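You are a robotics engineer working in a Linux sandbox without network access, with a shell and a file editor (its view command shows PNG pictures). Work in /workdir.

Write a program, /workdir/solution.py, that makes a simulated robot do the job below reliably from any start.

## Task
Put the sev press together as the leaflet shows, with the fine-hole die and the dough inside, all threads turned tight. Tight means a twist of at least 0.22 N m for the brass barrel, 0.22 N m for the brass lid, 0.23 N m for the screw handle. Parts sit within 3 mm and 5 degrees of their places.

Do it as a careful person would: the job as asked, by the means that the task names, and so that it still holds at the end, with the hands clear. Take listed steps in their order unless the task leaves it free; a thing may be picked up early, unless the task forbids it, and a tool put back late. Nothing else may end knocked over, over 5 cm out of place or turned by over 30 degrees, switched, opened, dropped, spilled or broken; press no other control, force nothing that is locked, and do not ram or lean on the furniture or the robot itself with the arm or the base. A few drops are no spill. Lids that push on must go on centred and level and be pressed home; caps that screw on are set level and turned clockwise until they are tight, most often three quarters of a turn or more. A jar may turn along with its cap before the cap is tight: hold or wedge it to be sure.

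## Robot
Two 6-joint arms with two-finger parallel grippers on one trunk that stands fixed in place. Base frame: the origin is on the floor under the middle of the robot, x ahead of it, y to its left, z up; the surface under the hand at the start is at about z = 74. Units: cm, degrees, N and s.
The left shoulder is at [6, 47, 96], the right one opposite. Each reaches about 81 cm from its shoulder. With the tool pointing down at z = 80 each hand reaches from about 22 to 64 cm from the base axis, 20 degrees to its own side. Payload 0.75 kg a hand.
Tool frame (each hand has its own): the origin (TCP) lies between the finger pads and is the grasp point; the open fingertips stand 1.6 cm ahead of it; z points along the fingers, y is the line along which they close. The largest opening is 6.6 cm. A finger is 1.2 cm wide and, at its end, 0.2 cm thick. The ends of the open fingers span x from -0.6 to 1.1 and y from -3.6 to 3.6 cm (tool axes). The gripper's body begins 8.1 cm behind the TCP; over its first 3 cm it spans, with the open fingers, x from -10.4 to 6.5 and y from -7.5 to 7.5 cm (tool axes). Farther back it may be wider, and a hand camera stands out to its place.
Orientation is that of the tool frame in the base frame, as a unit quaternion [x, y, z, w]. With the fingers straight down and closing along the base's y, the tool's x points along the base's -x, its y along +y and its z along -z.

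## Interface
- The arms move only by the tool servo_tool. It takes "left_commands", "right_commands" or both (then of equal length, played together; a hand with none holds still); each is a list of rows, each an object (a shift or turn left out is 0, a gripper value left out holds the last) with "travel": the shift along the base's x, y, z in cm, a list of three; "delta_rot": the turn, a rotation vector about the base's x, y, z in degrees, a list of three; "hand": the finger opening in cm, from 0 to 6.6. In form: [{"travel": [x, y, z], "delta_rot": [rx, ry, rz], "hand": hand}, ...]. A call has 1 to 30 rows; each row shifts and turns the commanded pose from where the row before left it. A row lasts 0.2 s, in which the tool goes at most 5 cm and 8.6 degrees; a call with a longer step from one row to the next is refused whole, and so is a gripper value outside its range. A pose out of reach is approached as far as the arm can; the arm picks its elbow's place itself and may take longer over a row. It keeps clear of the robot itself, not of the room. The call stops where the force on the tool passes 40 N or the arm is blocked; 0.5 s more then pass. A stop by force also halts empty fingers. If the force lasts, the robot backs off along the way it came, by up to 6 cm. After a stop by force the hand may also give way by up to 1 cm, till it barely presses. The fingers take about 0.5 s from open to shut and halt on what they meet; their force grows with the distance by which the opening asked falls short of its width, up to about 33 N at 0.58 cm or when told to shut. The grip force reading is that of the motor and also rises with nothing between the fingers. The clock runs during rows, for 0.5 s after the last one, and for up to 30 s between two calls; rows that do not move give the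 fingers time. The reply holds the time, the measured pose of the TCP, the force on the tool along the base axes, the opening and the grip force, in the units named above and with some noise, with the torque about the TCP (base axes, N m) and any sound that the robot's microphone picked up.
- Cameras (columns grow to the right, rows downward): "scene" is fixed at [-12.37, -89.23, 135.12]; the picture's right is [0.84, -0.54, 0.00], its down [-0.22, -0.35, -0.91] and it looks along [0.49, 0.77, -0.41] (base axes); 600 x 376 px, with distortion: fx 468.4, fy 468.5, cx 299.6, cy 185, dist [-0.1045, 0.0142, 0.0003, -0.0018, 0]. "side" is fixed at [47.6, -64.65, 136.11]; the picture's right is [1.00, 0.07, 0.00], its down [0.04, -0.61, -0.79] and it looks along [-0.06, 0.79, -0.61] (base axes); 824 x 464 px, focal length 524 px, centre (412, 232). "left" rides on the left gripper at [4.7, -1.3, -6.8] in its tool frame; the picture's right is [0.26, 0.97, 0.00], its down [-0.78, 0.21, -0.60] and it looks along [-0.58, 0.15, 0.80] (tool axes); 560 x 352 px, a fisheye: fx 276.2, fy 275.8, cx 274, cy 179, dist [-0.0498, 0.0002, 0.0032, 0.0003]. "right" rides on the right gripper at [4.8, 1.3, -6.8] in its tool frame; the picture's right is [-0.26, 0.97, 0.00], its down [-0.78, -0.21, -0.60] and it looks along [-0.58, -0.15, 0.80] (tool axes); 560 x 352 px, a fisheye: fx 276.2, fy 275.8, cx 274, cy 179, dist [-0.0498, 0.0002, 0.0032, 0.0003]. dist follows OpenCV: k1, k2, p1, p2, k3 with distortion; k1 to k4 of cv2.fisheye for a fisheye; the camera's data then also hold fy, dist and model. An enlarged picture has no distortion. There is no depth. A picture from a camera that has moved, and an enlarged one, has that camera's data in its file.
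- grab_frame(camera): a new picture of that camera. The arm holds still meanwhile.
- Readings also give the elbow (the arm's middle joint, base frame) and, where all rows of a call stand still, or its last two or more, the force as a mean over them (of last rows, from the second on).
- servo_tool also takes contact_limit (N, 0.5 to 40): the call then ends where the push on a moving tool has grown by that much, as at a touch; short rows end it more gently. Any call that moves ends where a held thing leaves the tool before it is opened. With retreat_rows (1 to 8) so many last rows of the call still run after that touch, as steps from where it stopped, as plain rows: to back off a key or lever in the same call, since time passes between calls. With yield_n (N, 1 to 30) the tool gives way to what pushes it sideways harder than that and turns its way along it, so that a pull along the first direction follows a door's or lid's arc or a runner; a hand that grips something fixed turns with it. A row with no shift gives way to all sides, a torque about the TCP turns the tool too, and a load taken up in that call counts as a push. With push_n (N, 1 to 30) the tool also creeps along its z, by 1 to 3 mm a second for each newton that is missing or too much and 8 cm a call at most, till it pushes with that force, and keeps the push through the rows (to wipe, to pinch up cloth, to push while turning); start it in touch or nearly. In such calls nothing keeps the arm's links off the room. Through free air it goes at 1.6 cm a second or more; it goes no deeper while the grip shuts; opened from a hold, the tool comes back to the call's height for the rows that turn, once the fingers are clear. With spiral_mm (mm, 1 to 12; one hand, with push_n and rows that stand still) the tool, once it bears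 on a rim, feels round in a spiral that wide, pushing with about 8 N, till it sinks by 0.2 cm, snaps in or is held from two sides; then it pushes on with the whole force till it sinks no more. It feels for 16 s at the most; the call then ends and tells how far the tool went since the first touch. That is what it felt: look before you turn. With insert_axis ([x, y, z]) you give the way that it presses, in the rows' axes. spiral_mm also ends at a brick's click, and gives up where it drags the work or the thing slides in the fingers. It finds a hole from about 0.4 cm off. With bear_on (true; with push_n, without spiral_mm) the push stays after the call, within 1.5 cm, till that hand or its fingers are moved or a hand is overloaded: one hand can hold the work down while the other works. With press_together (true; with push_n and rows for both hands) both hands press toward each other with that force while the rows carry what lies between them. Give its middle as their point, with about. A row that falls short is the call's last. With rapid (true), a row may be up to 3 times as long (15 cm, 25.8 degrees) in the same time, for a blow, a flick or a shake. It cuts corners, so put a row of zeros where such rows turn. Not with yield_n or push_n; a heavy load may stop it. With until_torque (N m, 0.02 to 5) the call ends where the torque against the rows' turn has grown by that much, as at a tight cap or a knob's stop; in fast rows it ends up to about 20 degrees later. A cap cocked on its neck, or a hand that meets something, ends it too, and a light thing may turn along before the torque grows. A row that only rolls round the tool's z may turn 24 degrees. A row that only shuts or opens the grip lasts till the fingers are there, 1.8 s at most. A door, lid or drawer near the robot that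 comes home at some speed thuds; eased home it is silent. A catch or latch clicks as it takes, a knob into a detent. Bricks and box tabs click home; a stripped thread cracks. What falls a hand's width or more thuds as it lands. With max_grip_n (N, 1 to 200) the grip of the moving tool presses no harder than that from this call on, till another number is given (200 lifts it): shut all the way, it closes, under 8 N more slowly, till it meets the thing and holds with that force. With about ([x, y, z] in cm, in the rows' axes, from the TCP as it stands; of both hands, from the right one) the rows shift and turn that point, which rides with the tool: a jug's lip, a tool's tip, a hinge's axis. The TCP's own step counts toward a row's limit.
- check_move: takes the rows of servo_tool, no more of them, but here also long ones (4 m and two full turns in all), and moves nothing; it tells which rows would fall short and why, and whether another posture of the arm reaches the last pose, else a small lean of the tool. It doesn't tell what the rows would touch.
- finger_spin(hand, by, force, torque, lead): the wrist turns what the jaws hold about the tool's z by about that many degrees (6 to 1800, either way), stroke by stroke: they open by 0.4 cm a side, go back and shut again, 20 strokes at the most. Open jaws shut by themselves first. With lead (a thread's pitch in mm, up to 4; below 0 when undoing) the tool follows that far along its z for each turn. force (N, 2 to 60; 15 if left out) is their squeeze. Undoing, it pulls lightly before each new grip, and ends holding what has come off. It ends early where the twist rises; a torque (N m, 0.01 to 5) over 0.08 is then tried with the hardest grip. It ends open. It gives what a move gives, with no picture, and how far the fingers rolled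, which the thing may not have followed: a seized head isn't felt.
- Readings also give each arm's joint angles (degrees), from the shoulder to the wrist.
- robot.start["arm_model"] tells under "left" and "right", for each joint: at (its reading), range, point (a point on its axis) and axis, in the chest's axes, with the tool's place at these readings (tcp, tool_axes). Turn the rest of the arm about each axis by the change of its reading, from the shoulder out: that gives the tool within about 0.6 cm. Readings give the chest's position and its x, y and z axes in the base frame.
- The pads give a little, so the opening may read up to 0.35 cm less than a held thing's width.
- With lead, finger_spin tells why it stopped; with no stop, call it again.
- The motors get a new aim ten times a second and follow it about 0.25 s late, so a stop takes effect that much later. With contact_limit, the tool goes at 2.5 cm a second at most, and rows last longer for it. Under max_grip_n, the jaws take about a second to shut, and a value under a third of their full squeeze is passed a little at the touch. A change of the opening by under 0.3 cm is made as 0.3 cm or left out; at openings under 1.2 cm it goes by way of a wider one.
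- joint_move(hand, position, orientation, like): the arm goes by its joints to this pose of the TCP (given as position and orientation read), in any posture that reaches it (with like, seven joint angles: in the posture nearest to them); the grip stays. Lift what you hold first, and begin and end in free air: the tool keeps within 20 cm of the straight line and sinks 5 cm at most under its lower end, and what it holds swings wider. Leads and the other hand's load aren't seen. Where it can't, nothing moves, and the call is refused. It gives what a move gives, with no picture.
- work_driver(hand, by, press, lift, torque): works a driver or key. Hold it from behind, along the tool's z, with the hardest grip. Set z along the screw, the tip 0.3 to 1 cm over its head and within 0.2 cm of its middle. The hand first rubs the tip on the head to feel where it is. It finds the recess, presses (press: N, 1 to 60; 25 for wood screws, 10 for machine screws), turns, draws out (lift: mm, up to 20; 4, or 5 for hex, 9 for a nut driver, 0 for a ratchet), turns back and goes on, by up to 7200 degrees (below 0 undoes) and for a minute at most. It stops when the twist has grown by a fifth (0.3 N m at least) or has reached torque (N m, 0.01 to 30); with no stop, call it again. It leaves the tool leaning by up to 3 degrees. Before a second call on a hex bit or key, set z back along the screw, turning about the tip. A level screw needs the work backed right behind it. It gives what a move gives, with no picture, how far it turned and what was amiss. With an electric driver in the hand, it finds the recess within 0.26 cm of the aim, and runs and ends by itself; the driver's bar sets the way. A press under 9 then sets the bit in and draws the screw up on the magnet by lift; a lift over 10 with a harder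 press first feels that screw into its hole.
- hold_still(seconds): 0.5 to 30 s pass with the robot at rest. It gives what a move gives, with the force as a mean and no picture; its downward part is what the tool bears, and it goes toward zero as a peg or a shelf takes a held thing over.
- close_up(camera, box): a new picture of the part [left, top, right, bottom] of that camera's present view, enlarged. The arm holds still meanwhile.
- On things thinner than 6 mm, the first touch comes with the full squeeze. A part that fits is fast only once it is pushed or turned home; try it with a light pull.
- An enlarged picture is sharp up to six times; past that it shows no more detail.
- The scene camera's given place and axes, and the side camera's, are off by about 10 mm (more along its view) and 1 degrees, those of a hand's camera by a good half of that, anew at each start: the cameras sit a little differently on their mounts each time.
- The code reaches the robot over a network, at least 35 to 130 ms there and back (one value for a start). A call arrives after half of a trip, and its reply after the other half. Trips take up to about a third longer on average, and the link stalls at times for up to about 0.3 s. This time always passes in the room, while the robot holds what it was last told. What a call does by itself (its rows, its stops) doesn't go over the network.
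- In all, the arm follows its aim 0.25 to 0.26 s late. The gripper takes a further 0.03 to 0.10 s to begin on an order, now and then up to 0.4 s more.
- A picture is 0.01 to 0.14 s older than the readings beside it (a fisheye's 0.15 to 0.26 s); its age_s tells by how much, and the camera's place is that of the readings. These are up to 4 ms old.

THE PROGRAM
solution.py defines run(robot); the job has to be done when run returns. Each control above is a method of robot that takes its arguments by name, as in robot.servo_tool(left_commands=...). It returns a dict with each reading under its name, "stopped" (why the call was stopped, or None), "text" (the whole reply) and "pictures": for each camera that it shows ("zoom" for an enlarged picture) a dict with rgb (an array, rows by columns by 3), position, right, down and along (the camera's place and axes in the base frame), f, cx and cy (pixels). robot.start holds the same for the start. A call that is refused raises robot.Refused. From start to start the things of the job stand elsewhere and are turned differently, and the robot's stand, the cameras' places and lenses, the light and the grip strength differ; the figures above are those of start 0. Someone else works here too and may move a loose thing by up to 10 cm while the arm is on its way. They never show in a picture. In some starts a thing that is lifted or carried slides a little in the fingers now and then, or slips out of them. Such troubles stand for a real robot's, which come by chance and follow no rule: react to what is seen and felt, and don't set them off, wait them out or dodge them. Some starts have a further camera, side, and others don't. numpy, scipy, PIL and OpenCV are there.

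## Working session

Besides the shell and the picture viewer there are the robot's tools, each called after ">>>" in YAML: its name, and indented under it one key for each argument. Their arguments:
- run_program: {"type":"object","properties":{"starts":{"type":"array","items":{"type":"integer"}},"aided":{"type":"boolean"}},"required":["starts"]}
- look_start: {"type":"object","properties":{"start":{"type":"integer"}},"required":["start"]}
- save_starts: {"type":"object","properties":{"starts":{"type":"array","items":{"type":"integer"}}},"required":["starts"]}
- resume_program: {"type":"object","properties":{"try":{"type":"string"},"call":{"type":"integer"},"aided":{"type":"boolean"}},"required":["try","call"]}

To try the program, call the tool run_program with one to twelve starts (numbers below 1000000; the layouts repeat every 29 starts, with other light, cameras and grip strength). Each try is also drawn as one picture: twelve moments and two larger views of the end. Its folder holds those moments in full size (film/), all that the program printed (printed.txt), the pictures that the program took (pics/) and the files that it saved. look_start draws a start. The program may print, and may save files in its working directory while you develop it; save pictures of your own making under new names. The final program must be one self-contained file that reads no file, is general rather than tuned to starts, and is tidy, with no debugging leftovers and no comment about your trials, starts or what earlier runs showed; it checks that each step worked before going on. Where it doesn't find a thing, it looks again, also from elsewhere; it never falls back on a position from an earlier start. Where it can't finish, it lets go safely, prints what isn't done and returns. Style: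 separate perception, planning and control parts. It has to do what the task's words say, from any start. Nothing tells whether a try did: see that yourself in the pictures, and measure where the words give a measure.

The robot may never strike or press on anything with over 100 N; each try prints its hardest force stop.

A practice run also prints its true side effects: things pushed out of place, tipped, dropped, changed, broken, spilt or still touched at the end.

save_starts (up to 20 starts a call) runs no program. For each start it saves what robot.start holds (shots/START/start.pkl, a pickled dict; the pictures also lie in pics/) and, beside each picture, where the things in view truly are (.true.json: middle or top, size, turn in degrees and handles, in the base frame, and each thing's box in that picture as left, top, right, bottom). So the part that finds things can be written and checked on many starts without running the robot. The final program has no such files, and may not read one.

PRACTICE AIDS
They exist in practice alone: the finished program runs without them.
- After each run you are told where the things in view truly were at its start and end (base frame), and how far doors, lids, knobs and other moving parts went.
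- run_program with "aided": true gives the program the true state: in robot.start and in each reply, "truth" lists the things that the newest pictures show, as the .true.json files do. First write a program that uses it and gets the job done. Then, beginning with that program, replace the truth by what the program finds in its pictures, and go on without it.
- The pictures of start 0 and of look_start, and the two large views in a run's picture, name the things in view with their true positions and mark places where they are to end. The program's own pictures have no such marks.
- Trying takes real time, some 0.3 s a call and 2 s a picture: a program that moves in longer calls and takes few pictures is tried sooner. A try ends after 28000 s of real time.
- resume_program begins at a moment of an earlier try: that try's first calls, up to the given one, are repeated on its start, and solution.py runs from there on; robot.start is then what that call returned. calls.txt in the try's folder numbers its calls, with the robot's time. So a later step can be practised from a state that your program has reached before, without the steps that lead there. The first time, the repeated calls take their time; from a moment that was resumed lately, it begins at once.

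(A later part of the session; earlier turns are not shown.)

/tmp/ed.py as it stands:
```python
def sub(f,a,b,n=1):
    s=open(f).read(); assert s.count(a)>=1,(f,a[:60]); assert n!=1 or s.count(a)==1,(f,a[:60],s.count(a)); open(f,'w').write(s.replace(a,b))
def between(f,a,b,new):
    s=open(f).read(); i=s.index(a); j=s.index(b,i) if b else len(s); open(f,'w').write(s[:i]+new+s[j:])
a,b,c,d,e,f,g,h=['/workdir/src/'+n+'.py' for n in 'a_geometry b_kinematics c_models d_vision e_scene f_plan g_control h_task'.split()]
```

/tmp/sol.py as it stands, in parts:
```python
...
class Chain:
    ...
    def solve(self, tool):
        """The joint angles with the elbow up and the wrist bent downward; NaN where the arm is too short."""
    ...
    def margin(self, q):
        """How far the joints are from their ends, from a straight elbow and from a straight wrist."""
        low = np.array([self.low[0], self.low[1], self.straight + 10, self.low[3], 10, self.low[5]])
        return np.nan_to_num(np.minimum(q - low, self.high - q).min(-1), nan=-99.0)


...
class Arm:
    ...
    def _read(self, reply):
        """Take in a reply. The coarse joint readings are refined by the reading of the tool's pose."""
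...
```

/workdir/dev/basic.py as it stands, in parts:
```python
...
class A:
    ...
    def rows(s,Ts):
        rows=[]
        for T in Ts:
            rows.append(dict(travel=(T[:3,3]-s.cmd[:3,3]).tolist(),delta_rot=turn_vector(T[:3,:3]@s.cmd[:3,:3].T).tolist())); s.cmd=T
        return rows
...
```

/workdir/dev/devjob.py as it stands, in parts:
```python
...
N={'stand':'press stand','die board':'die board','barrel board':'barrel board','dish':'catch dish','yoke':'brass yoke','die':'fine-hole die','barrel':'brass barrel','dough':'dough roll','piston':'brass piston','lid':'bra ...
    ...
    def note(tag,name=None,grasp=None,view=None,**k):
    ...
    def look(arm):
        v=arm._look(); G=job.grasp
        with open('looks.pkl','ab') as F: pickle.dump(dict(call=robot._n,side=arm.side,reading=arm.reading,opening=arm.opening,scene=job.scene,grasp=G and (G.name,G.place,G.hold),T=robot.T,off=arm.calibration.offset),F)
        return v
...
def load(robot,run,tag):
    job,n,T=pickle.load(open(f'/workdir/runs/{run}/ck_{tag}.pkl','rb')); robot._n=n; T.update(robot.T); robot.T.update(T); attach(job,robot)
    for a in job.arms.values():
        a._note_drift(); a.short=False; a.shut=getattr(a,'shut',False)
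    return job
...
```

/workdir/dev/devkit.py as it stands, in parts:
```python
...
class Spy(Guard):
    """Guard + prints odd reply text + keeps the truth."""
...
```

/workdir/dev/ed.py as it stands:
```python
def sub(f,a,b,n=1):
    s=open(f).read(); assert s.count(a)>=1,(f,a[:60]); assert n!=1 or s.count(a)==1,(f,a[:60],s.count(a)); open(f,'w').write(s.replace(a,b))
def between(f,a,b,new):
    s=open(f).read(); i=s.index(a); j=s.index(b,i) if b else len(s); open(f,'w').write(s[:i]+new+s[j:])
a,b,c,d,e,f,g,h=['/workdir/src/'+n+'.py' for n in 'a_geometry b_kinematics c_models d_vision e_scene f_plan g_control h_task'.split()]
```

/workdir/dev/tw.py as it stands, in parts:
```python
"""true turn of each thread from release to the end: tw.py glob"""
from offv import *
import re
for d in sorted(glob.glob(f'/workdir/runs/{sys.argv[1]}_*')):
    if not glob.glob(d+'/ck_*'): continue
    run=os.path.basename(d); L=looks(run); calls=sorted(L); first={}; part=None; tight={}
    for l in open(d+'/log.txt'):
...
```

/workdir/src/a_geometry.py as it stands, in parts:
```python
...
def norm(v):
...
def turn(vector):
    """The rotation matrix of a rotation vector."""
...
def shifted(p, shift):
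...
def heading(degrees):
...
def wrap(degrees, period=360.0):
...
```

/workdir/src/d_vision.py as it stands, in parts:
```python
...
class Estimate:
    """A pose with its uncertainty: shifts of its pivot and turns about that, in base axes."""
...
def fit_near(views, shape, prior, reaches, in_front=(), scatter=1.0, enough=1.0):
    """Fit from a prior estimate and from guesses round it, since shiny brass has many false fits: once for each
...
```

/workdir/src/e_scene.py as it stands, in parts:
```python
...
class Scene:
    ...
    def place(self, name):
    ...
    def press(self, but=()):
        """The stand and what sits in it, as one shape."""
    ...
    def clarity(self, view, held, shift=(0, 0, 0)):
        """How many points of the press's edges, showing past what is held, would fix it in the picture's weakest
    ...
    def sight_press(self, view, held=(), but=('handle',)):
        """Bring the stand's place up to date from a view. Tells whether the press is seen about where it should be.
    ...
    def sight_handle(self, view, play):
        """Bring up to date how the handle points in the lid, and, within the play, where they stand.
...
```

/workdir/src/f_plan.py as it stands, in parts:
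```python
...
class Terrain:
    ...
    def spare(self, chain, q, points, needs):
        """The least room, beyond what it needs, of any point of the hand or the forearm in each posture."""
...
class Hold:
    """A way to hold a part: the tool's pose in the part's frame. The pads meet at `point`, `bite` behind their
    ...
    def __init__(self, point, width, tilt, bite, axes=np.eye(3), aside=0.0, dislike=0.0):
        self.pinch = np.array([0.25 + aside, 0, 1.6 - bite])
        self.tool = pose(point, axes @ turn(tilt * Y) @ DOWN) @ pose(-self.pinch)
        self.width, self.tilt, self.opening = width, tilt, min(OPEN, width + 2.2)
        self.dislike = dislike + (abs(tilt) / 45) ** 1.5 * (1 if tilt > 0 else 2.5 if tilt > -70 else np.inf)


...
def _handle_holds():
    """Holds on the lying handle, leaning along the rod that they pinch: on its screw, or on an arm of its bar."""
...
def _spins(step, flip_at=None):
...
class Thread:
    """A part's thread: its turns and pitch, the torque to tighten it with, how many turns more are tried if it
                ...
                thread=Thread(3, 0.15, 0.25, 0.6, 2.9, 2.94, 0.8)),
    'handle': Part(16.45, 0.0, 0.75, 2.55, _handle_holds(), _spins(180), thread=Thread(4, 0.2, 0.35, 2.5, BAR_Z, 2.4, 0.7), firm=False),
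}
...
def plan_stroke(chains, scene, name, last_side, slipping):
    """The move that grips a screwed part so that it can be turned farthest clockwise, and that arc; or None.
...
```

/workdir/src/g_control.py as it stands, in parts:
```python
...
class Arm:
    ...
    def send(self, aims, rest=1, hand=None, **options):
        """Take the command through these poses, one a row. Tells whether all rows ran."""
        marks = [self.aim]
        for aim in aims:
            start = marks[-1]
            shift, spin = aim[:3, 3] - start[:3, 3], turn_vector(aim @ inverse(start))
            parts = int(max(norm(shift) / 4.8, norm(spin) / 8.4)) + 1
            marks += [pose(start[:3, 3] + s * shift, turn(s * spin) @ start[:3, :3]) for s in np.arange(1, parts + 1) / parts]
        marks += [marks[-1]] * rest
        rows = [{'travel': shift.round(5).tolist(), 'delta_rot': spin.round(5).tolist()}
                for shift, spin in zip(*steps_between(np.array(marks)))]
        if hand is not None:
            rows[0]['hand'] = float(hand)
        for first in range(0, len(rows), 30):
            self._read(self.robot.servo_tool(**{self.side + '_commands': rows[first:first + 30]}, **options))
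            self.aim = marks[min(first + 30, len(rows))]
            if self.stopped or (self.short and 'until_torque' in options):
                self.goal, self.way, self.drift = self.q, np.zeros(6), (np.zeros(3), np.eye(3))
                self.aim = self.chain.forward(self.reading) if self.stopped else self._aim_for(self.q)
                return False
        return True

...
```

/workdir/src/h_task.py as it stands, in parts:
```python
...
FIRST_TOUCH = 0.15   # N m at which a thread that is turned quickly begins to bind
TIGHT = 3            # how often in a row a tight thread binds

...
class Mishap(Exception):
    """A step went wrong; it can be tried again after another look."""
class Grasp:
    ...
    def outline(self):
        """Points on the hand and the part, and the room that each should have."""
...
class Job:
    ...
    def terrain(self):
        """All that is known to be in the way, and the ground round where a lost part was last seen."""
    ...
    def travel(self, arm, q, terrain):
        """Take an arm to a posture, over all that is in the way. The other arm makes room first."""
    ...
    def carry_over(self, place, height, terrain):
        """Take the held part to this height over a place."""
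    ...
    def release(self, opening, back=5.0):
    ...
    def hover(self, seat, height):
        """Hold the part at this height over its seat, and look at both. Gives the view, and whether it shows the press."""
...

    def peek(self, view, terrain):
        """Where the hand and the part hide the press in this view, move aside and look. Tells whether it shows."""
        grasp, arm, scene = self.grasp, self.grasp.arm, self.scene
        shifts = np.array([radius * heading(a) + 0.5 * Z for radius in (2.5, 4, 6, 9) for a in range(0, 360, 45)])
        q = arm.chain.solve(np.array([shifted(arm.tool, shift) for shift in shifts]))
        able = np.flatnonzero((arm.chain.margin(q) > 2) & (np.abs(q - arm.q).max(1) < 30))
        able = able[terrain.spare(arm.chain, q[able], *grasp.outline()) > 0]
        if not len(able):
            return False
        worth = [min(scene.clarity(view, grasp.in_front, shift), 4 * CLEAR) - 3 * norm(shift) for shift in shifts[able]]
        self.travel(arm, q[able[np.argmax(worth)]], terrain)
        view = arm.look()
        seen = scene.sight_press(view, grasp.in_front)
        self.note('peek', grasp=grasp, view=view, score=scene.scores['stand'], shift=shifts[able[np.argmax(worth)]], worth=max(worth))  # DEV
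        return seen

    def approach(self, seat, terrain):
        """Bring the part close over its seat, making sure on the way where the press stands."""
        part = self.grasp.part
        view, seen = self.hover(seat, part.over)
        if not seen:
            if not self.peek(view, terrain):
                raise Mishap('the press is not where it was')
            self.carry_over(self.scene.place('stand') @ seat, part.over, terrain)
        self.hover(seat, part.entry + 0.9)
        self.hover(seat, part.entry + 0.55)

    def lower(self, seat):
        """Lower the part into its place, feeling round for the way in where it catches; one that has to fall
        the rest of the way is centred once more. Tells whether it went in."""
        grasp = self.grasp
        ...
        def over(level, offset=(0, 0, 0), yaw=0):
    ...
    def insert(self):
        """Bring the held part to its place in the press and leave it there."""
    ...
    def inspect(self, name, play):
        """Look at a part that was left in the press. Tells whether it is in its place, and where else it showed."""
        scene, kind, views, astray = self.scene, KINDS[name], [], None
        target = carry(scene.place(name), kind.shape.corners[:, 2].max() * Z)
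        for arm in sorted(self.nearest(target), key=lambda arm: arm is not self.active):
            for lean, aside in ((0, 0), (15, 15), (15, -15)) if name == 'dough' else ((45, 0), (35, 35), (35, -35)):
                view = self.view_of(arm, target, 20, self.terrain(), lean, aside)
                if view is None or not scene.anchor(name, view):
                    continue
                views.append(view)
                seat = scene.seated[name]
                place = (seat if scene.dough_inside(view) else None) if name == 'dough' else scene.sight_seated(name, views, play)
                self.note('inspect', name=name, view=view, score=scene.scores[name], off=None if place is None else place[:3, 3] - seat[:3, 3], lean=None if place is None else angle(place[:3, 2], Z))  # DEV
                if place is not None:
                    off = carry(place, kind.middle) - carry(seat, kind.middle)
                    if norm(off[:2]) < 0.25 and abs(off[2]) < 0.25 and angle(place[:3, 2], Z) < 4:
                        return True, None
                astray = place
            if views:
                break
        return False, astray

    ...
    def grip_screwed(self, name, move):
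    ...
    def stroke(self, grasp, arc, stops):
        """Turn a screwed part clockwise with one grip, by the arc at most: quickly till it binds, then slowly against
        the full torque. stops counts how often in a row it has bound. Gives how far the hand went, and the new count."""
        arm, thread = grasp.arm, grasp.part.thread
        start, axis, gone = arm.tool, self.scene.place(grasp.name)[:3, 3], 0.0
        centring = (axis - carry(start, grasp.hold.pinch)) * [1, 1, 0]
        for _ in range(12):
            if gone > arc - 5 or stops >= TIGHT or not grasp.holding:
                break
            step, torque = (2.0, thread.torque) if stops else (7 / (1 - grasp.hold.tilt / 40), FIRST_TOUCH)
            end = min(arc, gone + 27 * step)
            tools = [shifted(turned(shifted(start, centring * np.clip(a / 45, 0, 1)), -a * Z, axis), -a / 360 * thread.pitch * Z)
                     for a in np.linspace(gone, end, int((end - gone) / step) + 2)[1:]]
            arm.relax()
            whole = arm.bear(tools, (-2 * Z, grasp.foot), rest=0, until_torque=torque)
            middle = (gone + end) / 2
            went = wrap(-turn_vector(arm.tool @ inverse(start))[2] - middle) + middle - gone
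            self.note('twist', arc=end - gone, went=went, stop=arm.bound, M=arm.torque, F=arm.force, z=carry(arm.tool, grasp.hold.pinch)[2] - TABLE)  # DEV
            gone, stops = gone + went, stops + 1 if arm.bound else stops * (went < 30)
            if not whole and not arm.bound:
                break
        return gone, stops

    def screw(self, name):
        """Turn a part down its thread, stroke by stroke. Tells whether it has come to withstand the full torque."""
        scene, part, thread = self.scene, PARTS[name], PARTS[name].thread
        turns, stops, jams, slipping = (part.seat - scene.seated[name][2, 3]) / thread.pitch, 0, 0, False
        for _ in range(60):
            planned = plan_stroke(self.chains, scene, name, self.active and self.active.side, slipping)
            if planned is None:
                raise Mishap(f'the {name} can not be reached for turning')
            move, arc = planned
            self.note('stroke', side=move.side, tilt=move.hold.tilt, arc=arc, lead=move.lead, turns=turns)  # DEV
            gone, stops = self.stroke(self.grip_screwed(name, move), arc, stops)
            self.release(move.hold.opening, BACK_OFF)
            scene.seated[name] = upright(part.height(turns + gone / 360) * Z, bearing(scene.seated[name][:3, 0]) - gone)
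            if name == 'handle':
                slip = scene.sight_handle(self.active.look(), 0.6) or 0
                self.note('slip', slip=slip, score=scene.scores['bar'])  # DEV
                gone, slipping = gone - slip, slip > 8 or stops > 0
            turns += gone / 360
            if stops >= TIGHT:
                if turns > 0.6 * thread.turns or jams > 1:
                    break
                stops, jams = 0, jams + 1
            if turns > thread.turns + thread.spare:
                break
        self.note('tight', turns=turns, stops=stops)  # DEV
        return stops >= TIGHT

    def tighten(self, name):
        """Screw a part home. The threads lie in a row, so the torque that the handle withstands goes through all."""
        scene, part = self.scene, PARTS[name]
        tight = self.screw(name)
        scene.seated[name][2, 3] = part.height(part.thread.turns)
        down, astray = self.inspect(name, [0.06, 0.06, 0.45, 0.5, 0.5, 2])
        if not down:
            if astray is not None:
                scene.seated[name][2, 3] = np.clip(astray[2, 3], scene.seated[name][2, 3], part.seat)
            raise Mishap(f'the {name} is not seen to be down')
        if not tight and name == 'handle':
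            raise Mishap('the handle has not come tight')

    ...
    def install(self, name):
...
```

```bash
cd /workdir && python - <<'E'
import sys; sys.path.insert(0,'dev')
from ed import *
sub(f,"2.5 if tilt > -70 else np.inf)","2.5 if tilt > -50 else 8)")
between(h,"    def peek(self","        self.hover(seat, part.entry + 0.9)\n",'''    def peek(self, view, terrain):
        """Move the held part aside, to where it and the hand hide less of the press than in this view, and look again.
        Gives the new view, and whether it shows the press."""
        grasp, arm, scene = self.grasp, self.grasp.arm, self.scene
        shifts = np.array([radius * heading(a) + 0.5 * Z for radius in (2.5, 4, 6, 9) for a in range(0, 360, 45)])
        q = arm.chain.solve(np.array([shifted(arm.tool, shift) for shift in shifts]))
        able = np.flatnonzero((arm.chain.margin(q) > 2) & (np.abs(q - arm.q).max(1) < 30))
        able = able[terrain.spare(arm.chain, q[able], *grasp.outline()) > 0]
        if not len(able):
            return view, False
        worth = [min(scene.clarity(view, grasp.in_front, shift), 4 * CLEAR) - 2.5 * norm(shift) for shift in shifts[able]]
        self.travel(arm, q[able[np.argmax(worth)]], terrain)
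        view = arm.look()
        seen = scene.sight_press(view, grasp.in_front)
        self.note('peek', grasp=grasp, view=view, score=scene.scores['stand'], shift=shifts[able[np.argmax(worth)]], worth=max(worth))  # DEV
        return view, seen

    def approach(self, seat, terrain):
        """Bring the part close over its seat, making sure on the way where the press stands."""
        part = self.grasp.part
        view, seen = self.hover(seat, part.over)
        if not seen:
            for _ in range(3):
                view, seen = self.peek(view, terrain)
                if seen:
                    break
            else:
                raise Mishap('the press is not where it was')
            self.carry_over(self.scene.place('stand') @ seat, part.over, terrain)
''')
sub(h,"if norm(off[:2]) < 0.25 and abs(off[2]) < 0.25 and","if norm(off[:2]) < 0.25 and -0.5 < off[2] < 0.25 and")
sub(h,'''        """Turn a part down its thread, stroke by stroke. Tells whether it has come to withstand the full torque."""''','''        """Turn a part down its thread, stroke by stroke. Tells whether it has come to withstand the full torque,
        and how many turns it has gone."""''')
sub(h,"        return stops >= TIGHT\n","        return stops >= TIGHT, turns\n")
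sub(h,"        tight = self.screw(name)\n","        tight, turns = self.screw(name)\n")
sub(h,"        if not down:\n            if astray is not None:","        felt_down = tight and turns > part.thread.turns - 0.3 and astray is not None\n        if not down and not felt_down:\n            if astray is not None:")
sub(h,"(-2 * Z, grasp.foot), rest=0, until_torque=torque)","(-PUSH * Z, grasp.foot), rest=0, until_torque=torque)")
sub(h,"TIGHT = 3 ","PUSH = 2\nTIGHT = 3 ")
E
grep "CK handle" runs/042_start80/log.txt; python dev/sl.py 042_start80 handle | tail -5 | cut -c1-200; grep twist runs/042_start80/log.txt | tail -4;  python dev/sl.py 042_start78 handle | tail -4 | cut -c1-200; grep twist runs/042_start78/log.txt | tail -4; cat dev/devkit.py | head -30 | cut -c1-200
cat > solution.py <<'E'
import sys
sys.path.insert(0,"/workdir/dev")
from devjob import *
import h_task
def run(robot):
    robot=Spy(robot,total=3000,calls=3000); job=load(robot,'042_start80','handle'); job.tried={}
    job.install('handle')
    def truth(tag):
        job.active.look(); T=robot.T; y=[T[N[n]]['yaw'] for n in ('stand','barrel','lid','handle')]
        print(robot._n,tag,'stand',y[0],T['press stand']['centre'],'rel',*wrap(np.diff(y)),flush=True)
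    truth('done'); sc=job.scene
    for push,torque in ((2,.35),(2,.42),(2,.5),(8,.5),(8,.6),(8,.8)):
        h_task.PUSH=push; PARTS['handle'].thread.torque=torque
        move,arc=plan_stroke(job.chains,sc,'handle',job.active.side,True)
        g=job.grip_screwed('handle',move); gone,stops=job.stroke(g,min(arc,70),0); a=g.arm
        print('   ',move.side,move.hold.tilt,arc,move.lead,'gone',round(gone),stops,a.torque,a.force)
        job.release(move.hold.opening,BACK_OFF); sc.sight_handle(job.active.look(),0.6); truth((push,torque))
E
```

```text
CK handle call 442 t 768.2
525 S l0 240+-0.00: (0.60 dz-0.02) g2.29 189 51 slip0(0.61)
539 S l0 300+30.00: (0.62 dz-0.05) g2.29 159* 13* 3* slip3(0.63)
556 tight turns=3.99 stops=3
559 insp (0.71, 0.71) off[0. 0. 0.] lean0.00 e[0.03 0.04 -0.05] t0/0
560 PRINT The press is put together.
535 twist arc=51.39 went=50.89 stop=False M=[-0.01 -0.18  0.14] F=[ 2.  -3.2  6.8] z=22.68
548 twist arc=189.00 went=159.14 stop=True M=[-0.01 -0.1  -0.29] F=[-1.4  2.2  0.3] z=22.44
550 twist arc=54.00 went=13.11 stop=True M=[ 0.05 -0.06 -0.17] F=[ 1.3 -1.9  0.7] z=22.46
552 twist arc=54.00 went=2.68 stop=True M=[ 0.16 -0.06 -0.09] F=[ 1.1 -1.2 -0.7] z=22.45
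583 S l0 300+30.00: (0.61 dz-0.06) g2.28 148* 17* 2* slip3(0.66)
606 tight turns=4.00 stops=3
609 insp (0.64, 0.65) off[0. 0. 0.] lean0.00 e[-0.02 -0. -0.05] t0/0
610 PRINT The press is put together.
579 twist arc=51.22 went=50.95 stop=False M=[ 0.13 -0.15  0.09] F=[ 3.  -4.1  3. ] z=22.53
598 twist arc=189.00 went=148.11 stop=True M=[ 0.05  0.19 -0.34] F=[ 2.5 -2.5  5.2] z=22.66
600 twist arc=54.00 went=17.02 stop=True M=[0.15 0.02 0.09] F=[ 1.  -0.5  1.1] z=22.64
602 twist arc=54.00 went=2.19 stop=True M=[ 0.16  0.02 -0.04] F=[0.8 0.8 0.3] z=22.67
import sys,pickle,time
sys.path.insert(0,'/workdir/src'); sys.path.insert(0,'/workdir/dev')
from watchdog import Guard
import numpy as np
np.set_printoptions(precision=2,suppress=True,linewidth=170)
class Spy(Guard):
    """Guard + prints odd reply text + keeps the truth."""
    def __init__(s,robot,**k):
        Guard.__init__(s,robot,**k); s.T={}; s._note(robot.start); s.now=0; s.log=open('log.txt','w')
    def _note(s,r):
        for t in r.get('truth',[]) or []: s.T[t['name']]=t
        s.now=r.get('time',getattr(s,'__dict__').get('now',0))
    def __getattr__(s,k):
        f=Guard.__getattr__(s,k)
        if k in('start','Refused'): return f
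        def g(**a):
            r=f(**a); s._note(r)
            if k not in('grab_frame','close_up'):
                ls=[l for l in r['text'].split('\n') if l and not l.startswith(('time','left_','right_','chest')) and 'joints allow' not in l]
                if ls: print('   TEXT',s._n,ls,file=s.log,flush=True)
            return r
        return g
```

>>> resume_program:
  try: "042_start80"
  call: 442
  aided: true

```text
start 80: the program ran to its end; ended at 1131 s after 235 calls; force stops 0; side effects: none; picture: runs/043_start80/film.png
truly, at the start (base frame, cm): press stand middle [37.9, 10.7, 77.2], turned -84.0 degrees; catch dish middle [38.0, 37.5, 76.3], turned -90.0 degrees; brass yoke middle [49.5, 34.0, 76.2], turned -90.0 degrees; fine-hole die middle [24.0, 47.6, 74.7], turned 55.0 degrees; dough roll middle [49.6, 7.3, 76.8], turned -9.0 degrees; brass piston middle [37.0, -12.0, 76.7], turned -90.0 degrees; brass barrel middle [49.7, -28.6, 77.0], turned 113.0 degrees; brass lid middle [36.3, -21.5, 77.0], turned -90.0 degrees; screw handle middle [28.4, 2.7, 75.2], turned -104.0 degrees; barrel board middle [37.5, -17.0, 76.1], turned -90.0 degrees; star die middle [26.7, 30.0, 75.7], turned -90.0 degrees; die board middle [38.5, 34.0, 74.5], turned -90.0 degrees; leaflet middle [68.1, 11.9, 87.3], turned -86.0 degrees
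truly, at the end (base frame, cm): press stand middle [37.9, 10.7, 77.2], turned -84.0 degrees; catch dish middle [37.9, 10.7, 76.5], turned 148.0 degrees; brass yoke middle [37.9, 10.7, 79.6], turned 96.0 degrees; fine-hole die middle [37.8, 10.8, 81.0], turned -165.0 degrees; dough roll middle [37.9, 10.7, 83.3], turned 8.0 degrees; brass piston middle [37.9, 10.8, 87.8], turned 26.0 degrees; brass barrel middle [37.9, 10.7, 83.9], turned -132.0 degrees; brass lid middle [37.9, 10.7, 89.2], turned -170.0 degrees; screw handle middle [37.9, 10.7, 93.6], turned -50.0 degrees; napkin middle [35.6, -52.9, 75.5], its own corners [[38.2, -50.4, 74.0], [42.6, -56.4, 75.9], [37.0, -66.0, 74.1], [24.5, -43.9, 74.1]], 38% lying open; star die middle [26.7, 30.0, 75.7], turned -90.0 degrees; leaflet middle [68.1, 11.9, 87.3], turned -86.0 degrees; die board middle [38.5, 34.0, 74.5], turned -90.0 degrees; barrel board middle [37.5, -17.0, 76.1], turned -90.0 degrees
574 done stand -84.0 [37.9, 10.7, 77.2] rel -48.0 -38.0 124.0
    left 0 300 30.0 gone 8 3 [0.02 0.14 0.01] [ 0.6 -2.1 -0.8]
592 (2, 0.35) stand -84.0 [37.9, 10.7, 77.2] rel -48.0 -38.0 120.0
    left 0 300 20.0 gone 17 3 [0.15 0.02 0.35] [ 1.9 -1.8  0.5]
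611 (2, 0.42) stand -84.0 [37.9, 10.7, 77.2] rel -48.0 -38.0 120.0
    left 0 300 20.0 gone 14 3 [0.12 0.05 0.14] [ 0.9 -1.4  1. ]
627 (2, 0.5) stand -84.0 [37.9, 10.7, 77.2] rel -48.0 -38.0 120.0
    left 0 300 20.0 gone 14 3 [0.02 0.03 0.15] [ 1.9 -2.9  2.2]
644 (8, 0.5) stand -84.0 [37.9, 10.7, 77.2] rel -48.0 -38.0 120.0
    left 0 300 20.0 gone 14 3 [0.12 0.08 0.18] [ 1.5 -1.8  0.7]
660 (8, 0.6) stand -84.0 [37.9, 10.7, 77.2] rel -48.0 -38.0 120.0
    left 0 300 20.0 gone 14 3 [0.09 0.11 0.18] [ 2.9 -2.6  2.6]
677 (8, 0.8) stand -84.0 [37.9, 10.7, 77.2] rel -48.0 -38.0 120.0
```

```bash
cd /workdir && python - <<'E'
import sys; sys.path.insert(0,'dev')
from ed import *
sub(h,"PUSH = 2\n","")
sub(h,"            step, torque = (2.0, thread.torque) if stops else (7 / (1 - grasp.hold.tilt / 40), FIRST_TOUCH)\n","            step, torque, push = (2.0, thread.torque, 5) if stops else (7 / (1 - grasp.hold.tilt / 40), FIRST_TOUCH, 2)\n")
sub(h,"(-PUSH * Z, grasp.foot)","(-push * Z, grasp.foot)")
sub(h,'''the full torque. stops counts how often in a row it has bound. Gives how far the hand went, and the new count."""''','''the full torque, pressing the stand down. stops counts how often in a row it has bound.
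        Gives how far the hand went, and the new count."""''')
sub(f,"Thread(4, 0.2, 0.35, 2.5,","Thread(4, 0.2, 0.45, 2.5,")
sub(g,'''            self._read(self.robot.servo_tool(**{self.side + '_commands': rows[first:first + 30]}, **options))
''','''            try:
                self._read(self.robot.servo_tool(**{self.side + '_commands': rows[first:first + 30]}, **options))
            except self.robot.Refused:
                return False
''')
E
sed -n 12,86p src/a_geometry.py; cat src/b_kinematics.py; awk 'length>135' src/*.py | grep -v DEV | wc -l
```

```text
# Geometry: poses are 4 x 4 matrices, lengths are in cm and angles in degrees.
# ======================================================================================

X, Y, Z = np.eye(3)


def unit(v):
    v = np.asarray(v, float)
    return v / np.maximum(np.linalg.norm(v, axis=-1, keepdims=True), 1e-12)


def norm(v):
    return float(np.linalg.norm(v))


def turn(vector):
    """The rotation matrix of a rotation vector."""
    return cv2.Rodrigues(np.radians(np.asarray(vector, float)))[0]


def turn_vector(matrix):
    return Rotation.from_matrix(matrix[:3, :3]).as_rotvec(degrees=True)


def pose(place=(0, 0, 0), axes=None):
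    result = np.eye(4)
    result[:3, 3] = place
    if axes is not None:
        result[:3, :3] = axes
    return result


def upright(place, yaw=0.0):
    return pose(place, turn(yaw * Z))


def inverse(p):
    return pose(-p[:3, :3].T @ p[:3, 3], p[:3, :3].T)


def carry(p, points):
    """Points of the frame p, given in p's parent frame."""
    return np.asarray(points, float) @ p[:3, :3].T + p[:3, 3]


def shifted(p, shift):
    return pose(p[:3, 3] + shift, p[:3, :3])


def turned(p, vector, about):
    """The pose p after a turn about a point."""
    r = turn(vector)
    return pose(about + r @ (p[:3, 3] - about), r @ p[:3, :3])


def angle(a, b):
    return math.degrees(math.atan2(norm(np.cross(a, b)), float(np.dot(a, b))))


def swing(a, b):
    """The shortest rotation vector that takes direction a to direction b."""
    axis = np.cross(a, b)
    if norm(axis) < 1e-9:
        axis = np.cross(a, X if abs(a[0]) < 0.9 else Y)
    return unit(axis) * angle(a, b)


def bearing(v):
    return math.degrees(math.atan2(v[1], v[0]))


def heading(degrees):
    return np.array([math.cos(math.radians(degrees)), math.sin(math.radians(degrees)), 0.0])


from a_geometry import *  # DEV

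# ======================================================================================
# Kinematics of one arm. Joint angles and poses may come as whole arrays of them.
# ======================================================================================

JOINTS = [0, 1, 3, 4, 5, 6]


def _about(axis, degrees):
    """Rotation matrices about the y (1) or z (2) axis."""
    c, s = np.cos(np.radians(degrees)), np.sin(np.radians(degrees))
    i, j = (axis + 1) % 3, (axis + 2) % 3
    result = np.zeros(np.shape(degrees) + (3, 3))
    result[..., axis, axis], result[..., i, i], result[..., j, j] = 1, c, c
    result[..., j, i], result[..., i, j] = s, -s
    return result


class Chain:
    """An arm that stands straight up at zero: a swivel, two hinges and a ball wrist."""

    def __init__(self, start, side):
        model = start['arm_model'][side]
        points = np.array(model['point'])[JOINTS]
        self.low, self.high = (np.array(model['range'])[JOINTS] + [5, -5]).T
        self.sense = np.sign(model['axis'][0][2])
        self.shoulder = np.array(start['chest position']) + points[1]
        at = np.array(model['at'])[JOINTS]
        self.upper = (points[2] - points[1]) @ _about(2, self.sense * at[0]) @ _about(1, at[1]) * [1, 0, 1]
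        self.fore = norm(points[4] - points[2])
        self.hand = norm(model['tcp'] - points[4])
        self.straight = math.degrees(math.atan2(self.upper[0], self.upper[2]))

    def links(self, q):
        """The tool's pose, and a point and the axis of each joint."""
        q = np.asarray(q, float)
        swivel = _about(2, self.sense * q[..., 0])
        upper = swivel @ _about(1, q[..., 1])
        fore = upper @ _about(1, q[..., 2])
        fork = fore @ _about(2, self.sense * q[..., 3])
        axes = fork @ _about(1, q[..., 4]) @ _about(2, self.sense * q[..., 5])
        elbow = self.shoulder + upper @ self.upper
        wrist = elbow + self.fore * fore[..., 2]
        tool = np.zeros(q.shape[:-1] + (4, 4))
        tool[..., :3, :3], tool[..., :3, 3], tool[..., 3, 3] = axes, wrist + self.hand * axes[..., 2], 1
        shoulder = np.broadcast_to(self.shoulder, elbow.shape)
        return (tool, np.stack([shoulder, shoulder, elbow, wrist, wrist, wrist], -2),
                np.stack([self.sense * swivel[..., 2], swivel[..., 1], swivel[..., 1], self.sense * fore[..., 2],
                          fork[..., 1], self.sense * axes[..., 2]], -2))

    def forward(self, q):
        return self.links(q)[0]

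    def jacobian(self, q, point):
        """The shift (cm) of a point that rides on the tool, and its turn (degrees), per degree of each joint."""
        _, points, axes = self.links(q)
        return np.vstack([np.radians(np.cross(axes, point - points)).T, axes.T])

    def solve(self, tool):
        """The joint angles with the elbow up and the wrist bent downward; NaN where the arm is too short."""
        wrist = tool[..., :3, 3] - self.hand * tool[..., :3, 2] - self.shoulder
        swivel = np.degrees(np.arctan2(wrist[..., 1], wrist[..., 0]))
        out, up, upper = np.hypot(wrist[..., 0], wrist[..., 1]), wrist[..., 2], norm(self.upper)
        cosine = (out ** 2 + up ** 2 - upper ** 2 - self.fore ** 2) / (2 * upper * self.fore)
        bend = np.arccos(np.where(np.abs(cosine) <= 1, cosine, np.nan))
        lean = np.degrees(np.arctan2(out, up) - np.arctan2(self.fore * np.sin(bend), upper + self.fore * np.cos(bend)))
        fore = _about(2, swivel) @ _about(1, lean + np.degrees(bend))
        rest = np.swapaxes(fore, -1, -2) @ tool[..., :3, :3]
        fork = np.degrees(np.arctan2(rest[..., 1, 2], rest[..., 0, 2]))
        pitch = np.degrees(np.arctan2(np.hypot(rest[..., 0, 2], rest[..., 1, 2]), rest[..., 2, 2]))
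        roll = np.degrees(np.arctan2(rest[..., 2, 1], -rest[..., 2, 0]))
        return np.stack([self.sense * swivel, lean - self.straight, np.degrees(bend) + self.straight,
                         self.sense * fork, pitch, self.sense * roll], -1)

    def margin(self, q):
        """How far the joints are from their ends, from a straight elbow and from a straight wrist."""
        low = np.array([self.low[0], self.low[1], self.straight + 10, self.low[3], 10, self.low[5]])
        return np.nan_to_num(np.minimum(q - low, self.high - q).min(-1), nan=-99.0)
9
```

```bash
cd /workdir && ls && ls dev src && cat dev/build.py && wc -l src/* && awk 'length>135 && !/# DEV/ {print FILENAME": "FNR": "length}' src/*.py
```

```text
dev
hov_0.pkl
hov_1.pkl
m.jpg
pics
runs
shots
solution.py
src
start0
dev:
__pycache__
arc1.py
basic.py
build.py
cal1.py
cal_22.pkl
cal_4.pkl
cal_6.pkl
calfit.py
col.py
common.py
det1.py
det2.py
devjob.py
devkit.py
dims.py
ed.py
endtruth.py
errfit.py
errs.py
fing.py
fnd.py
geo_view.py
geofit.py
geofit2.py
gv.py
hf.py
hf2.py
hf3.py
hl.py
hov.py
leaf.py
mont.py
offv.py
old_kin.py
ortho.py
plan1.py
plan2.py
reach.py
sagfit.py
sl.py
stub.sh
sv.py
t1.py
t2.py
t3.py
tr.py
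tw.py
watchdog.py

src:
HEAD.txt
__pycache__
a_geometry.py
b_kinematics.py
c_models.py
d_vision.py
e_scene.py
f_plan.py
g_control.py
h_task.py
"""concatenate src/ into one file: build.py [out]"""
import glob,sys,re
out=sys.argv[1] if len(sys.argv)>1 else '/workdir/solution.py'
head=open('/workdir/src/HEAD.txt').read()
parts=[''.join(l for l in open(f) if not l.rstrip().endswith('# DEV')).strip('\n') for f in sorted(glob.glob('/workdir/src/[a-h]_*.py'))]
s=head+'\n'+'\n\n\n'.join(parts)+'\n'
compile(s,out,'exec'); open(out,'w').write(s); print(out,len(s.split('\n')),'lines')
      7 src/HEAD.txt
      0 src/__pycache__
    236 src/a_geometry.py
     79 src/b_kinematics.py
     83 src/c_models.py
    271 src/d_vision.py
    437 src/e_scene.py
    337 src/f_plan.py
    175 src/g_control.py
    610 src/h_task.py
   2235 totalwc: src/__pycache__: Is a directory
```

```bash
cd /workdir && grep -n '.\{136,\}' src/*.py | grep -v '# DEV' | cut -c1-260; python dev/build.py && python -c "import solution" && grep -n "DEV\|truth\|open(" solution.py | head
```

```text
src/c_models.py:83:    return [np.interp(z, (-7, -3.5, 0, 1.6), ends) for ends in ((-2.9, -2.6, -0.85, -0.4), (2.9, 2.7, 1.3, 0.9), (2.8, 2.5, 0.75, 0.25))]
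src/e_scene.py:278:            nudge = chance.normal(size=6) * spread * np.array([(0.6 * wide,) * 2 + (0.6,) * 4, (0.3,) * 3 + (1,) * 3, (0.3,) * 6])[attempt % 3]
src/e_scene.py:312:            wide, better = fit_near([view], kind.shape, Estimate(prior.pose, [1.2, 1.2, 0.4, 7, 7, 9], kind.middle), (16, 32) * 20, in_front)
src/e_scene.py:352:            rough, _ = fit_near([view], shape, Estimate(place, [wide, wide, 0.2, 0.3, 0.3, spin], BAR_Z * Z), (12, 24, 32) * tries, enough=0.6)
src/e_scene.py:353:            fine, whole = fit_near([view], shape, Estimate(rough.pose, [play / 2, play / 2, 0.15, 0.3, 0.3, 4], BAR_Z * Z), (8, 12) * 3)
src/e_scene.py:400:            wide, better = fit_near(views, kind.shape, Estimate(seat, np.multiply(play, (4, 4, 2, 3, 3, 7)), kind.middle), (16, 32) * 30, press)
src/f_plan.py:145:        holds += [Hold((x, 0, BAR_Z), 1.3, lean, bite + 0.15, turn(-90 * X) @ turn((90 - 90 * sense) * Z), aside, np.inf) for x in (-3.2, 3.2)]
src/f_plan.py:195:    'handle': Part(16.45, 0.0, 0.75, 2.55, _handle_holds(), _spins(180), thread=Thread(4, 0.2, 0.45, 2.5, BAR_Z, 2.4, 0.7), firm=False),
src/h_task.py:345:            spiral = [over(part.entry - 0.1 - 0.025 * i, 0.22 * s * heading(30 * i), 1.5 * s * math.sin(0.85 * i)) for i, s in enumerate(swing)]
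/workdir/solution.py 2206 lines
```

```bash
cd /workdir && cp -r src /tmp/src_bak_$(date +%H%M) && sed -n 80,83p src/c_models.py; echo ---; sed -n 274,281p src/e_scene.py; echo ---; sed -n 309,314p src/e_scene.py; echo ---; sed -n 348,355p src/e_scene.py; echo ---; sed -n 397,402p src/e_scene.py; echo ---; sed -n 141,147p src/f_plan.py; echo ---; sed -n 186,197p src/f_plan.py; echo ---; sed -n 342,348p src/h_task.py; cat dev/ed.py
```

```text
def finger_section(z):
    """A finger's span along the tool's x, and its thickness, at this z of the tool."""
    return [np.interp(z, (-7, -3.5, 0, 1.6), ends) for ends in ((-2.9, -2.6, -0.85, -0.4), (2.9, 2.7, 1.3, 0.9), (2.8, 2.5, 0.75, 0.25))]
---
        best, top = self.refine(name, place, views, spread)
        for attempt in range(42):
            if attempt == 18 and top < 0.25:
                break
            nudge = chance.normal(size=6) * spread * np.array([(0.6 * wide,) * 2 + (0.6,) * 4, (0.3,) * 3 + (1,) * 3, (0.3,) * 6])[attempt % 3]
            guess = shifted(turned(best.pose, nudge[3:], best.centre), nudge[:3])
            if name == 'barrel' and attempt % 6 == 2:
                guess = turned(guess, 180 * guess[:3, 0], best.centre + nudge[:3])
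---
        in_front = self.near(prior.centre, [name])
        estimate, score = fit_near([view], kind.shape, prior, (8, 16) * 12, in_front)
        if score < 0.5:
            wide, better = fit_near([view], kind.shape, Estimate(prior.pose, [1.2, 1.2, 0.4, 7, 7, 9], kind.middle), (16, 32) * 20, in_front)
            if better > max(0.5, score + 0.08):
                estimate, score = wide, better
---
        place = self.place('handle')
        shape = Shape(*HANDLE.solids, Moved(LID.solids[0], inverse(place) @ self.place('lid')))
        (_, hub, bar), found = map(Shape, HANDLE.solids), []
        for wide, spin, tries in ((play, 18, 15), (2.2 * play, 15, 60), (play, 60, 40)):
            rough, _ = fit_near([view], shape, Estimate(place, [wide, wide, 0.2, 0.3, 0.3, spin], BAR_Z * Z), (12, 24, 32) * tries, enough=0.6)
            fine, whole = fit_near([view], shape, Estimate(rough.pose, [play / 2, play / 2, 0.15, 0.3, 0.3, 4], BAR_Z * Z), (8, 12) * 3)
            _, ends = fit_near([view], bar, Estimate(fine.pose, [0.05, 0.05, 0.1, 0.3, 0.3, 1], BAR_Z * Z), (4,), [(hub, fine)])
            found.append((min(whole, ends + 0.04), fine))
---
        _, plain = fit_near(views, kind.shape, Estimate(seat, [0.05, 0.05, 0.07, 0.4, 0.4, 2], kind.middle), (4, 6) * 2, press)
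        free, score = fit_near(views, kind.shape, Estimate(seat, play, kind.middle), (8, 16) * 8, press)
        if max(plain, score) < 0.45:
            wide, better = fit_near(views, kind.shape, Estimate(seat, np.multiply(play, (4, 4, 2, 3, 3, 7)), kind.middle), (16, 32) * 30, press)
            if better > score + 0.08:
                free, score = wide, better
---
    holds = []
    for lean, sense in itertools.product((-36, -24, -12, 0, 12, 24, 36), (1, -1)):
        aside, bite = -0.3 * float(np.clip(lean / 24, -1, 1)), 0.5 - abs(lean) / 240
        holds.append(Hold((4.0 - abs(lean) / 60) * Z, 0.9, 90 * sense + lean, bite, turn(90 * Z), aside))
        holds += [Hold((x, 0, BAR_Z), 1.3, lean, bite + 0.15, turn(-90 * X) @ turn((90 - 90 * sense) * Z), aside, np.inf) for x in (-3.2, 3.2)]
    return holds

---
                                         for yaw in range(0, 180, 15)], _spins(180), pinned=True),
    'die': Part(6.3, 0.2, 0.55, 2.35, [_shallow(0.5, 4.96, tilt) for tilt in LEANS], leeway=0.2),
    'barrel': Part(6.1, 0.0, 0.75, 3.4, [Hold(5.4 * Z, 5.48, tilt, 0.9) for tilt in LEANS + STEEP],
                   thread=Thread(3, 0.15, 0.32, 1.0, 7.0, 5.48, 0.9)),
    'dough': Part(6.5, 5.2, 7.75, 9.55, [Hold(height * Z, 4.2, tilt, 0.7, dislike=dislike) for tilt in LEANS + STEEP
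                                         for height, dislike in ((4.3, 0), (3.5, 0.6))], _spins(15, 2.8), force=4),
    'piston': Part(12.1, 0.9, 2.15, 3.95, [Hold(2.6 * Z, 1.38, tilt, 0.6) for tilt in (*LEANS, 60)]),
    'lid': Part(13.68, 0.0, 0.6, 3.6, [Hold(3.0 * Z, 2.94, tilt, 0.8) for tilt in (*LEANS, 60)],
                thread=Thread(3, 0.15, 0.25, 0.6, 2.9, 2.94, 0.8)),
    'handle': Part(16.45, 0.0, 0.75, 2.55, _handle_holds(), _spins(180), thread=Thread(4, 0.2, 0.45, 2.5, BAR_Z, 2.4, 0.7), firm=False),
}

---
        levels = np.arange(height() - 0.3, part.release - 0.45, -0.25)
        if part.pinned:
            swing = np.minimum(np.linspace(0, 2, 27), np.linspace(6, 0, 27)).clip(0, 1)
            spiral = [over(part.entry - 0.1 - 0.025 * i, 0.22 * s * heading(30 * i), 1.5 * s * math.sin(0.85 * i)) for i, s in enumerate(swing)]
            arm.bear([over(part.entry + 0.25), over(part.entry + 0.05), *spiral], ((0, 0, 0), grasp.foot), rest=0)
            levels = levels[levels < part.entry - 0.8]
        arm.bear([over(level) for level in levels], ((0, 0, 0), grasp.foot))
def sub(f,a,b,n=1):
    s=open(f).read(); assert s.count(a)>=1,(f,a[:60]); assert n!=1 or s.count(a)==1,(f,a[:60],s.count(a)); open(f,'w').write(s.replace(a,b))
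def between(f,a,b,new):
    s=open(f).read(); i=s.index(a); j=s.index(b,i) if b else len(s); open(f,'w').write(s[:i]+new+s[j:])
a,b,c,d,e,f,g,h=['/workdir/src/'+n+'.py' for n in 'a_geometry b_kinematics c_models d_vision e_scene f_plan g_control h_task'.split()]
```

```bash
cd /workdir/dev && python - <<'E'
from ed import *
sub(c,"""    return [np.interp(z, (-7, -3.5, 0, 1.6), ends) for ends in ((-2.9, -2.6, -0.85, -0.4), (2.9, 2.7, 1.3, 0.9), (2.8, 2.5, 0.75, 0.25))]""",
"""    profiles = (-2.9, -2.6, -0.85, -0.4), (2.9, 2.7, 1.3, 0.9), (2.8, 2.5, 0.75, 0.25)
    return [np.interp(z, (-7, -3.5, 0, 1.6), profile) for profile in profiles]""")
sub(e,"""            nudge = chance.normal(size=6) * spread * np.array([(0.6 * wide,) * 2 + (0.6,) * 4, (0.3,) * 3 + (1,) * 3, (0.3,) * 6])[attempt % 3]
""","""            share = [(0.6 * wide,) * 2 + (0.6,) * 4, (0.3,) * 3 + (1,) * 3, (0.3,) * 6][attempt % 3]
            nudge = chance.normal(size=6) * spread * np.array(share)
""")
sub(e,"""            wide, better = fit_near([view], kind.shape, Estimate(prior.pose, [1.2, 1.2, 0.4, 7, 7, 9], kind.middle), (16, 32) * 20, in_front)
""","""            loose = Estimate(prior.pose, [1.2, 1.2, 0.4, 7, 7, 9], kind.middle)
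            wide, better = fit_near([view], kind.shape, loose, (16, 32) * 20, in_front)
""")
sub(e,"""            rough, _ = fit_near([view], shape, Estimate(place, [wide, wide, 0.2, 0.3, 0.3, spin], BAR_Z * Z), (12, 24, 32) * tries, enough=0.6)
            fine, whole = fit_near([view], shape, Estimate(rough.pose, [play / 2, play / 2, 0.15, 0.3, 0.3, 4], BAR_Z * Z), (8, 12) * 3)
""","""            loose = Estimate(place, [wide, wide, 0.2, 0.3, 0.3, spin], BAR_Z * Z)
            rough, _ = fit_near([view], shape, loose, (12, 24, 32) * tries, enough=0.6)
            narrow = Estimate(rough.pose, [play / 2, play / 2, 0.15, 0.3, 0.3, 4], BAR_Z * Z)
            fine, whole = fit_near([view], shape, narrow, (8, 12) * 3)
""")
sub(e,"""            wide, better = fit_near(views, kind.shape, Estimate(seat, np.multiply(play, (4, 4, 2, 3, 3, 7)), kind.middle), (16, 32) * 30, press)
""","""            loose = Estimate(seat, np.multiply(play, (4, 4, 2, 3, 3, 7)), kind.middle)
            wide, better = fit_near(views, kind.shape, loose, (16, 32) * 30, press)
""")
sub(f,"""        holds += [Hold((x, 0, BAR_Z), 1.3, lean, bite + 0.15, turn(-90 * X) @ turn((90 - 90 * sense) * Z), aside, np.inf) for x in (-3.2, 3.2)]
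""","""        across_bar = turn(-90 * X) @ turn((90 - 90 * sense) * Z)
        holds += [Hold((x, 0, BAR_Z), 1.3, lean, bite + 0.15, across_bar, aside, np.inf) for x in (-3.2, 3.2)]
""")
sub(f,"""_handle_holds(), _spins(180), thread=Thread(4""","""_handle_holds(), _spins(180),
                   thread=Thread(4""")
sub(h,"""            spiral = [over(part.entry - 0.1 - 0.025 * i, 0.22 * s * heading(30 * i), 1.5 * s * math.sin(0.85 * i)) for i, s in enumerate(swing)]
""","""            spiral = [over(part.entry - 0.1 - 0.025 * i, 0.22 * s * heading(30 * i), 1.5 * s * math.sin(0.85 * i))
                      for i, s in enumerate(swing)]
""")
E
cd .. && python dev/build.py && python -c "import solution" && python -m pyflakes solution.py 2>&1 | head; grep -n '.\{136,\}' solution.py | wc -l; sed -n 1,12p solution.py; python -c "
for s in (113,135,137,129,117,133,122,140,124,143,132,139): print(s,s%29,end=' | ')"
```

```text
/workdir/solution.py 2215 lines
python3.13: No module named pyflakes
0
"""Puts the sev press together: dish, yoke, fine-hole die, barrel, dough, piston, lid and handle.

Perception  fits models of the things to the edges in the hand cameras' pictures, and learns each arm's errors from them.
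Planning    chooses the hand, the hold, the route, and the strokes that turn a thread.
Control     moves an arm's true joints against their sag and friction.
The job     brings each part to the press, looks that it is in its place, and screws it tight.
"""

import contextlib
import functools
import itertools
import math
113 26 | 135 19 | 137 21 | 129 13 | 117 1 | 133 17 | 122 6 | 140 24 | 124 8 | 143 27 | 132 16 | 139 23 | 
```

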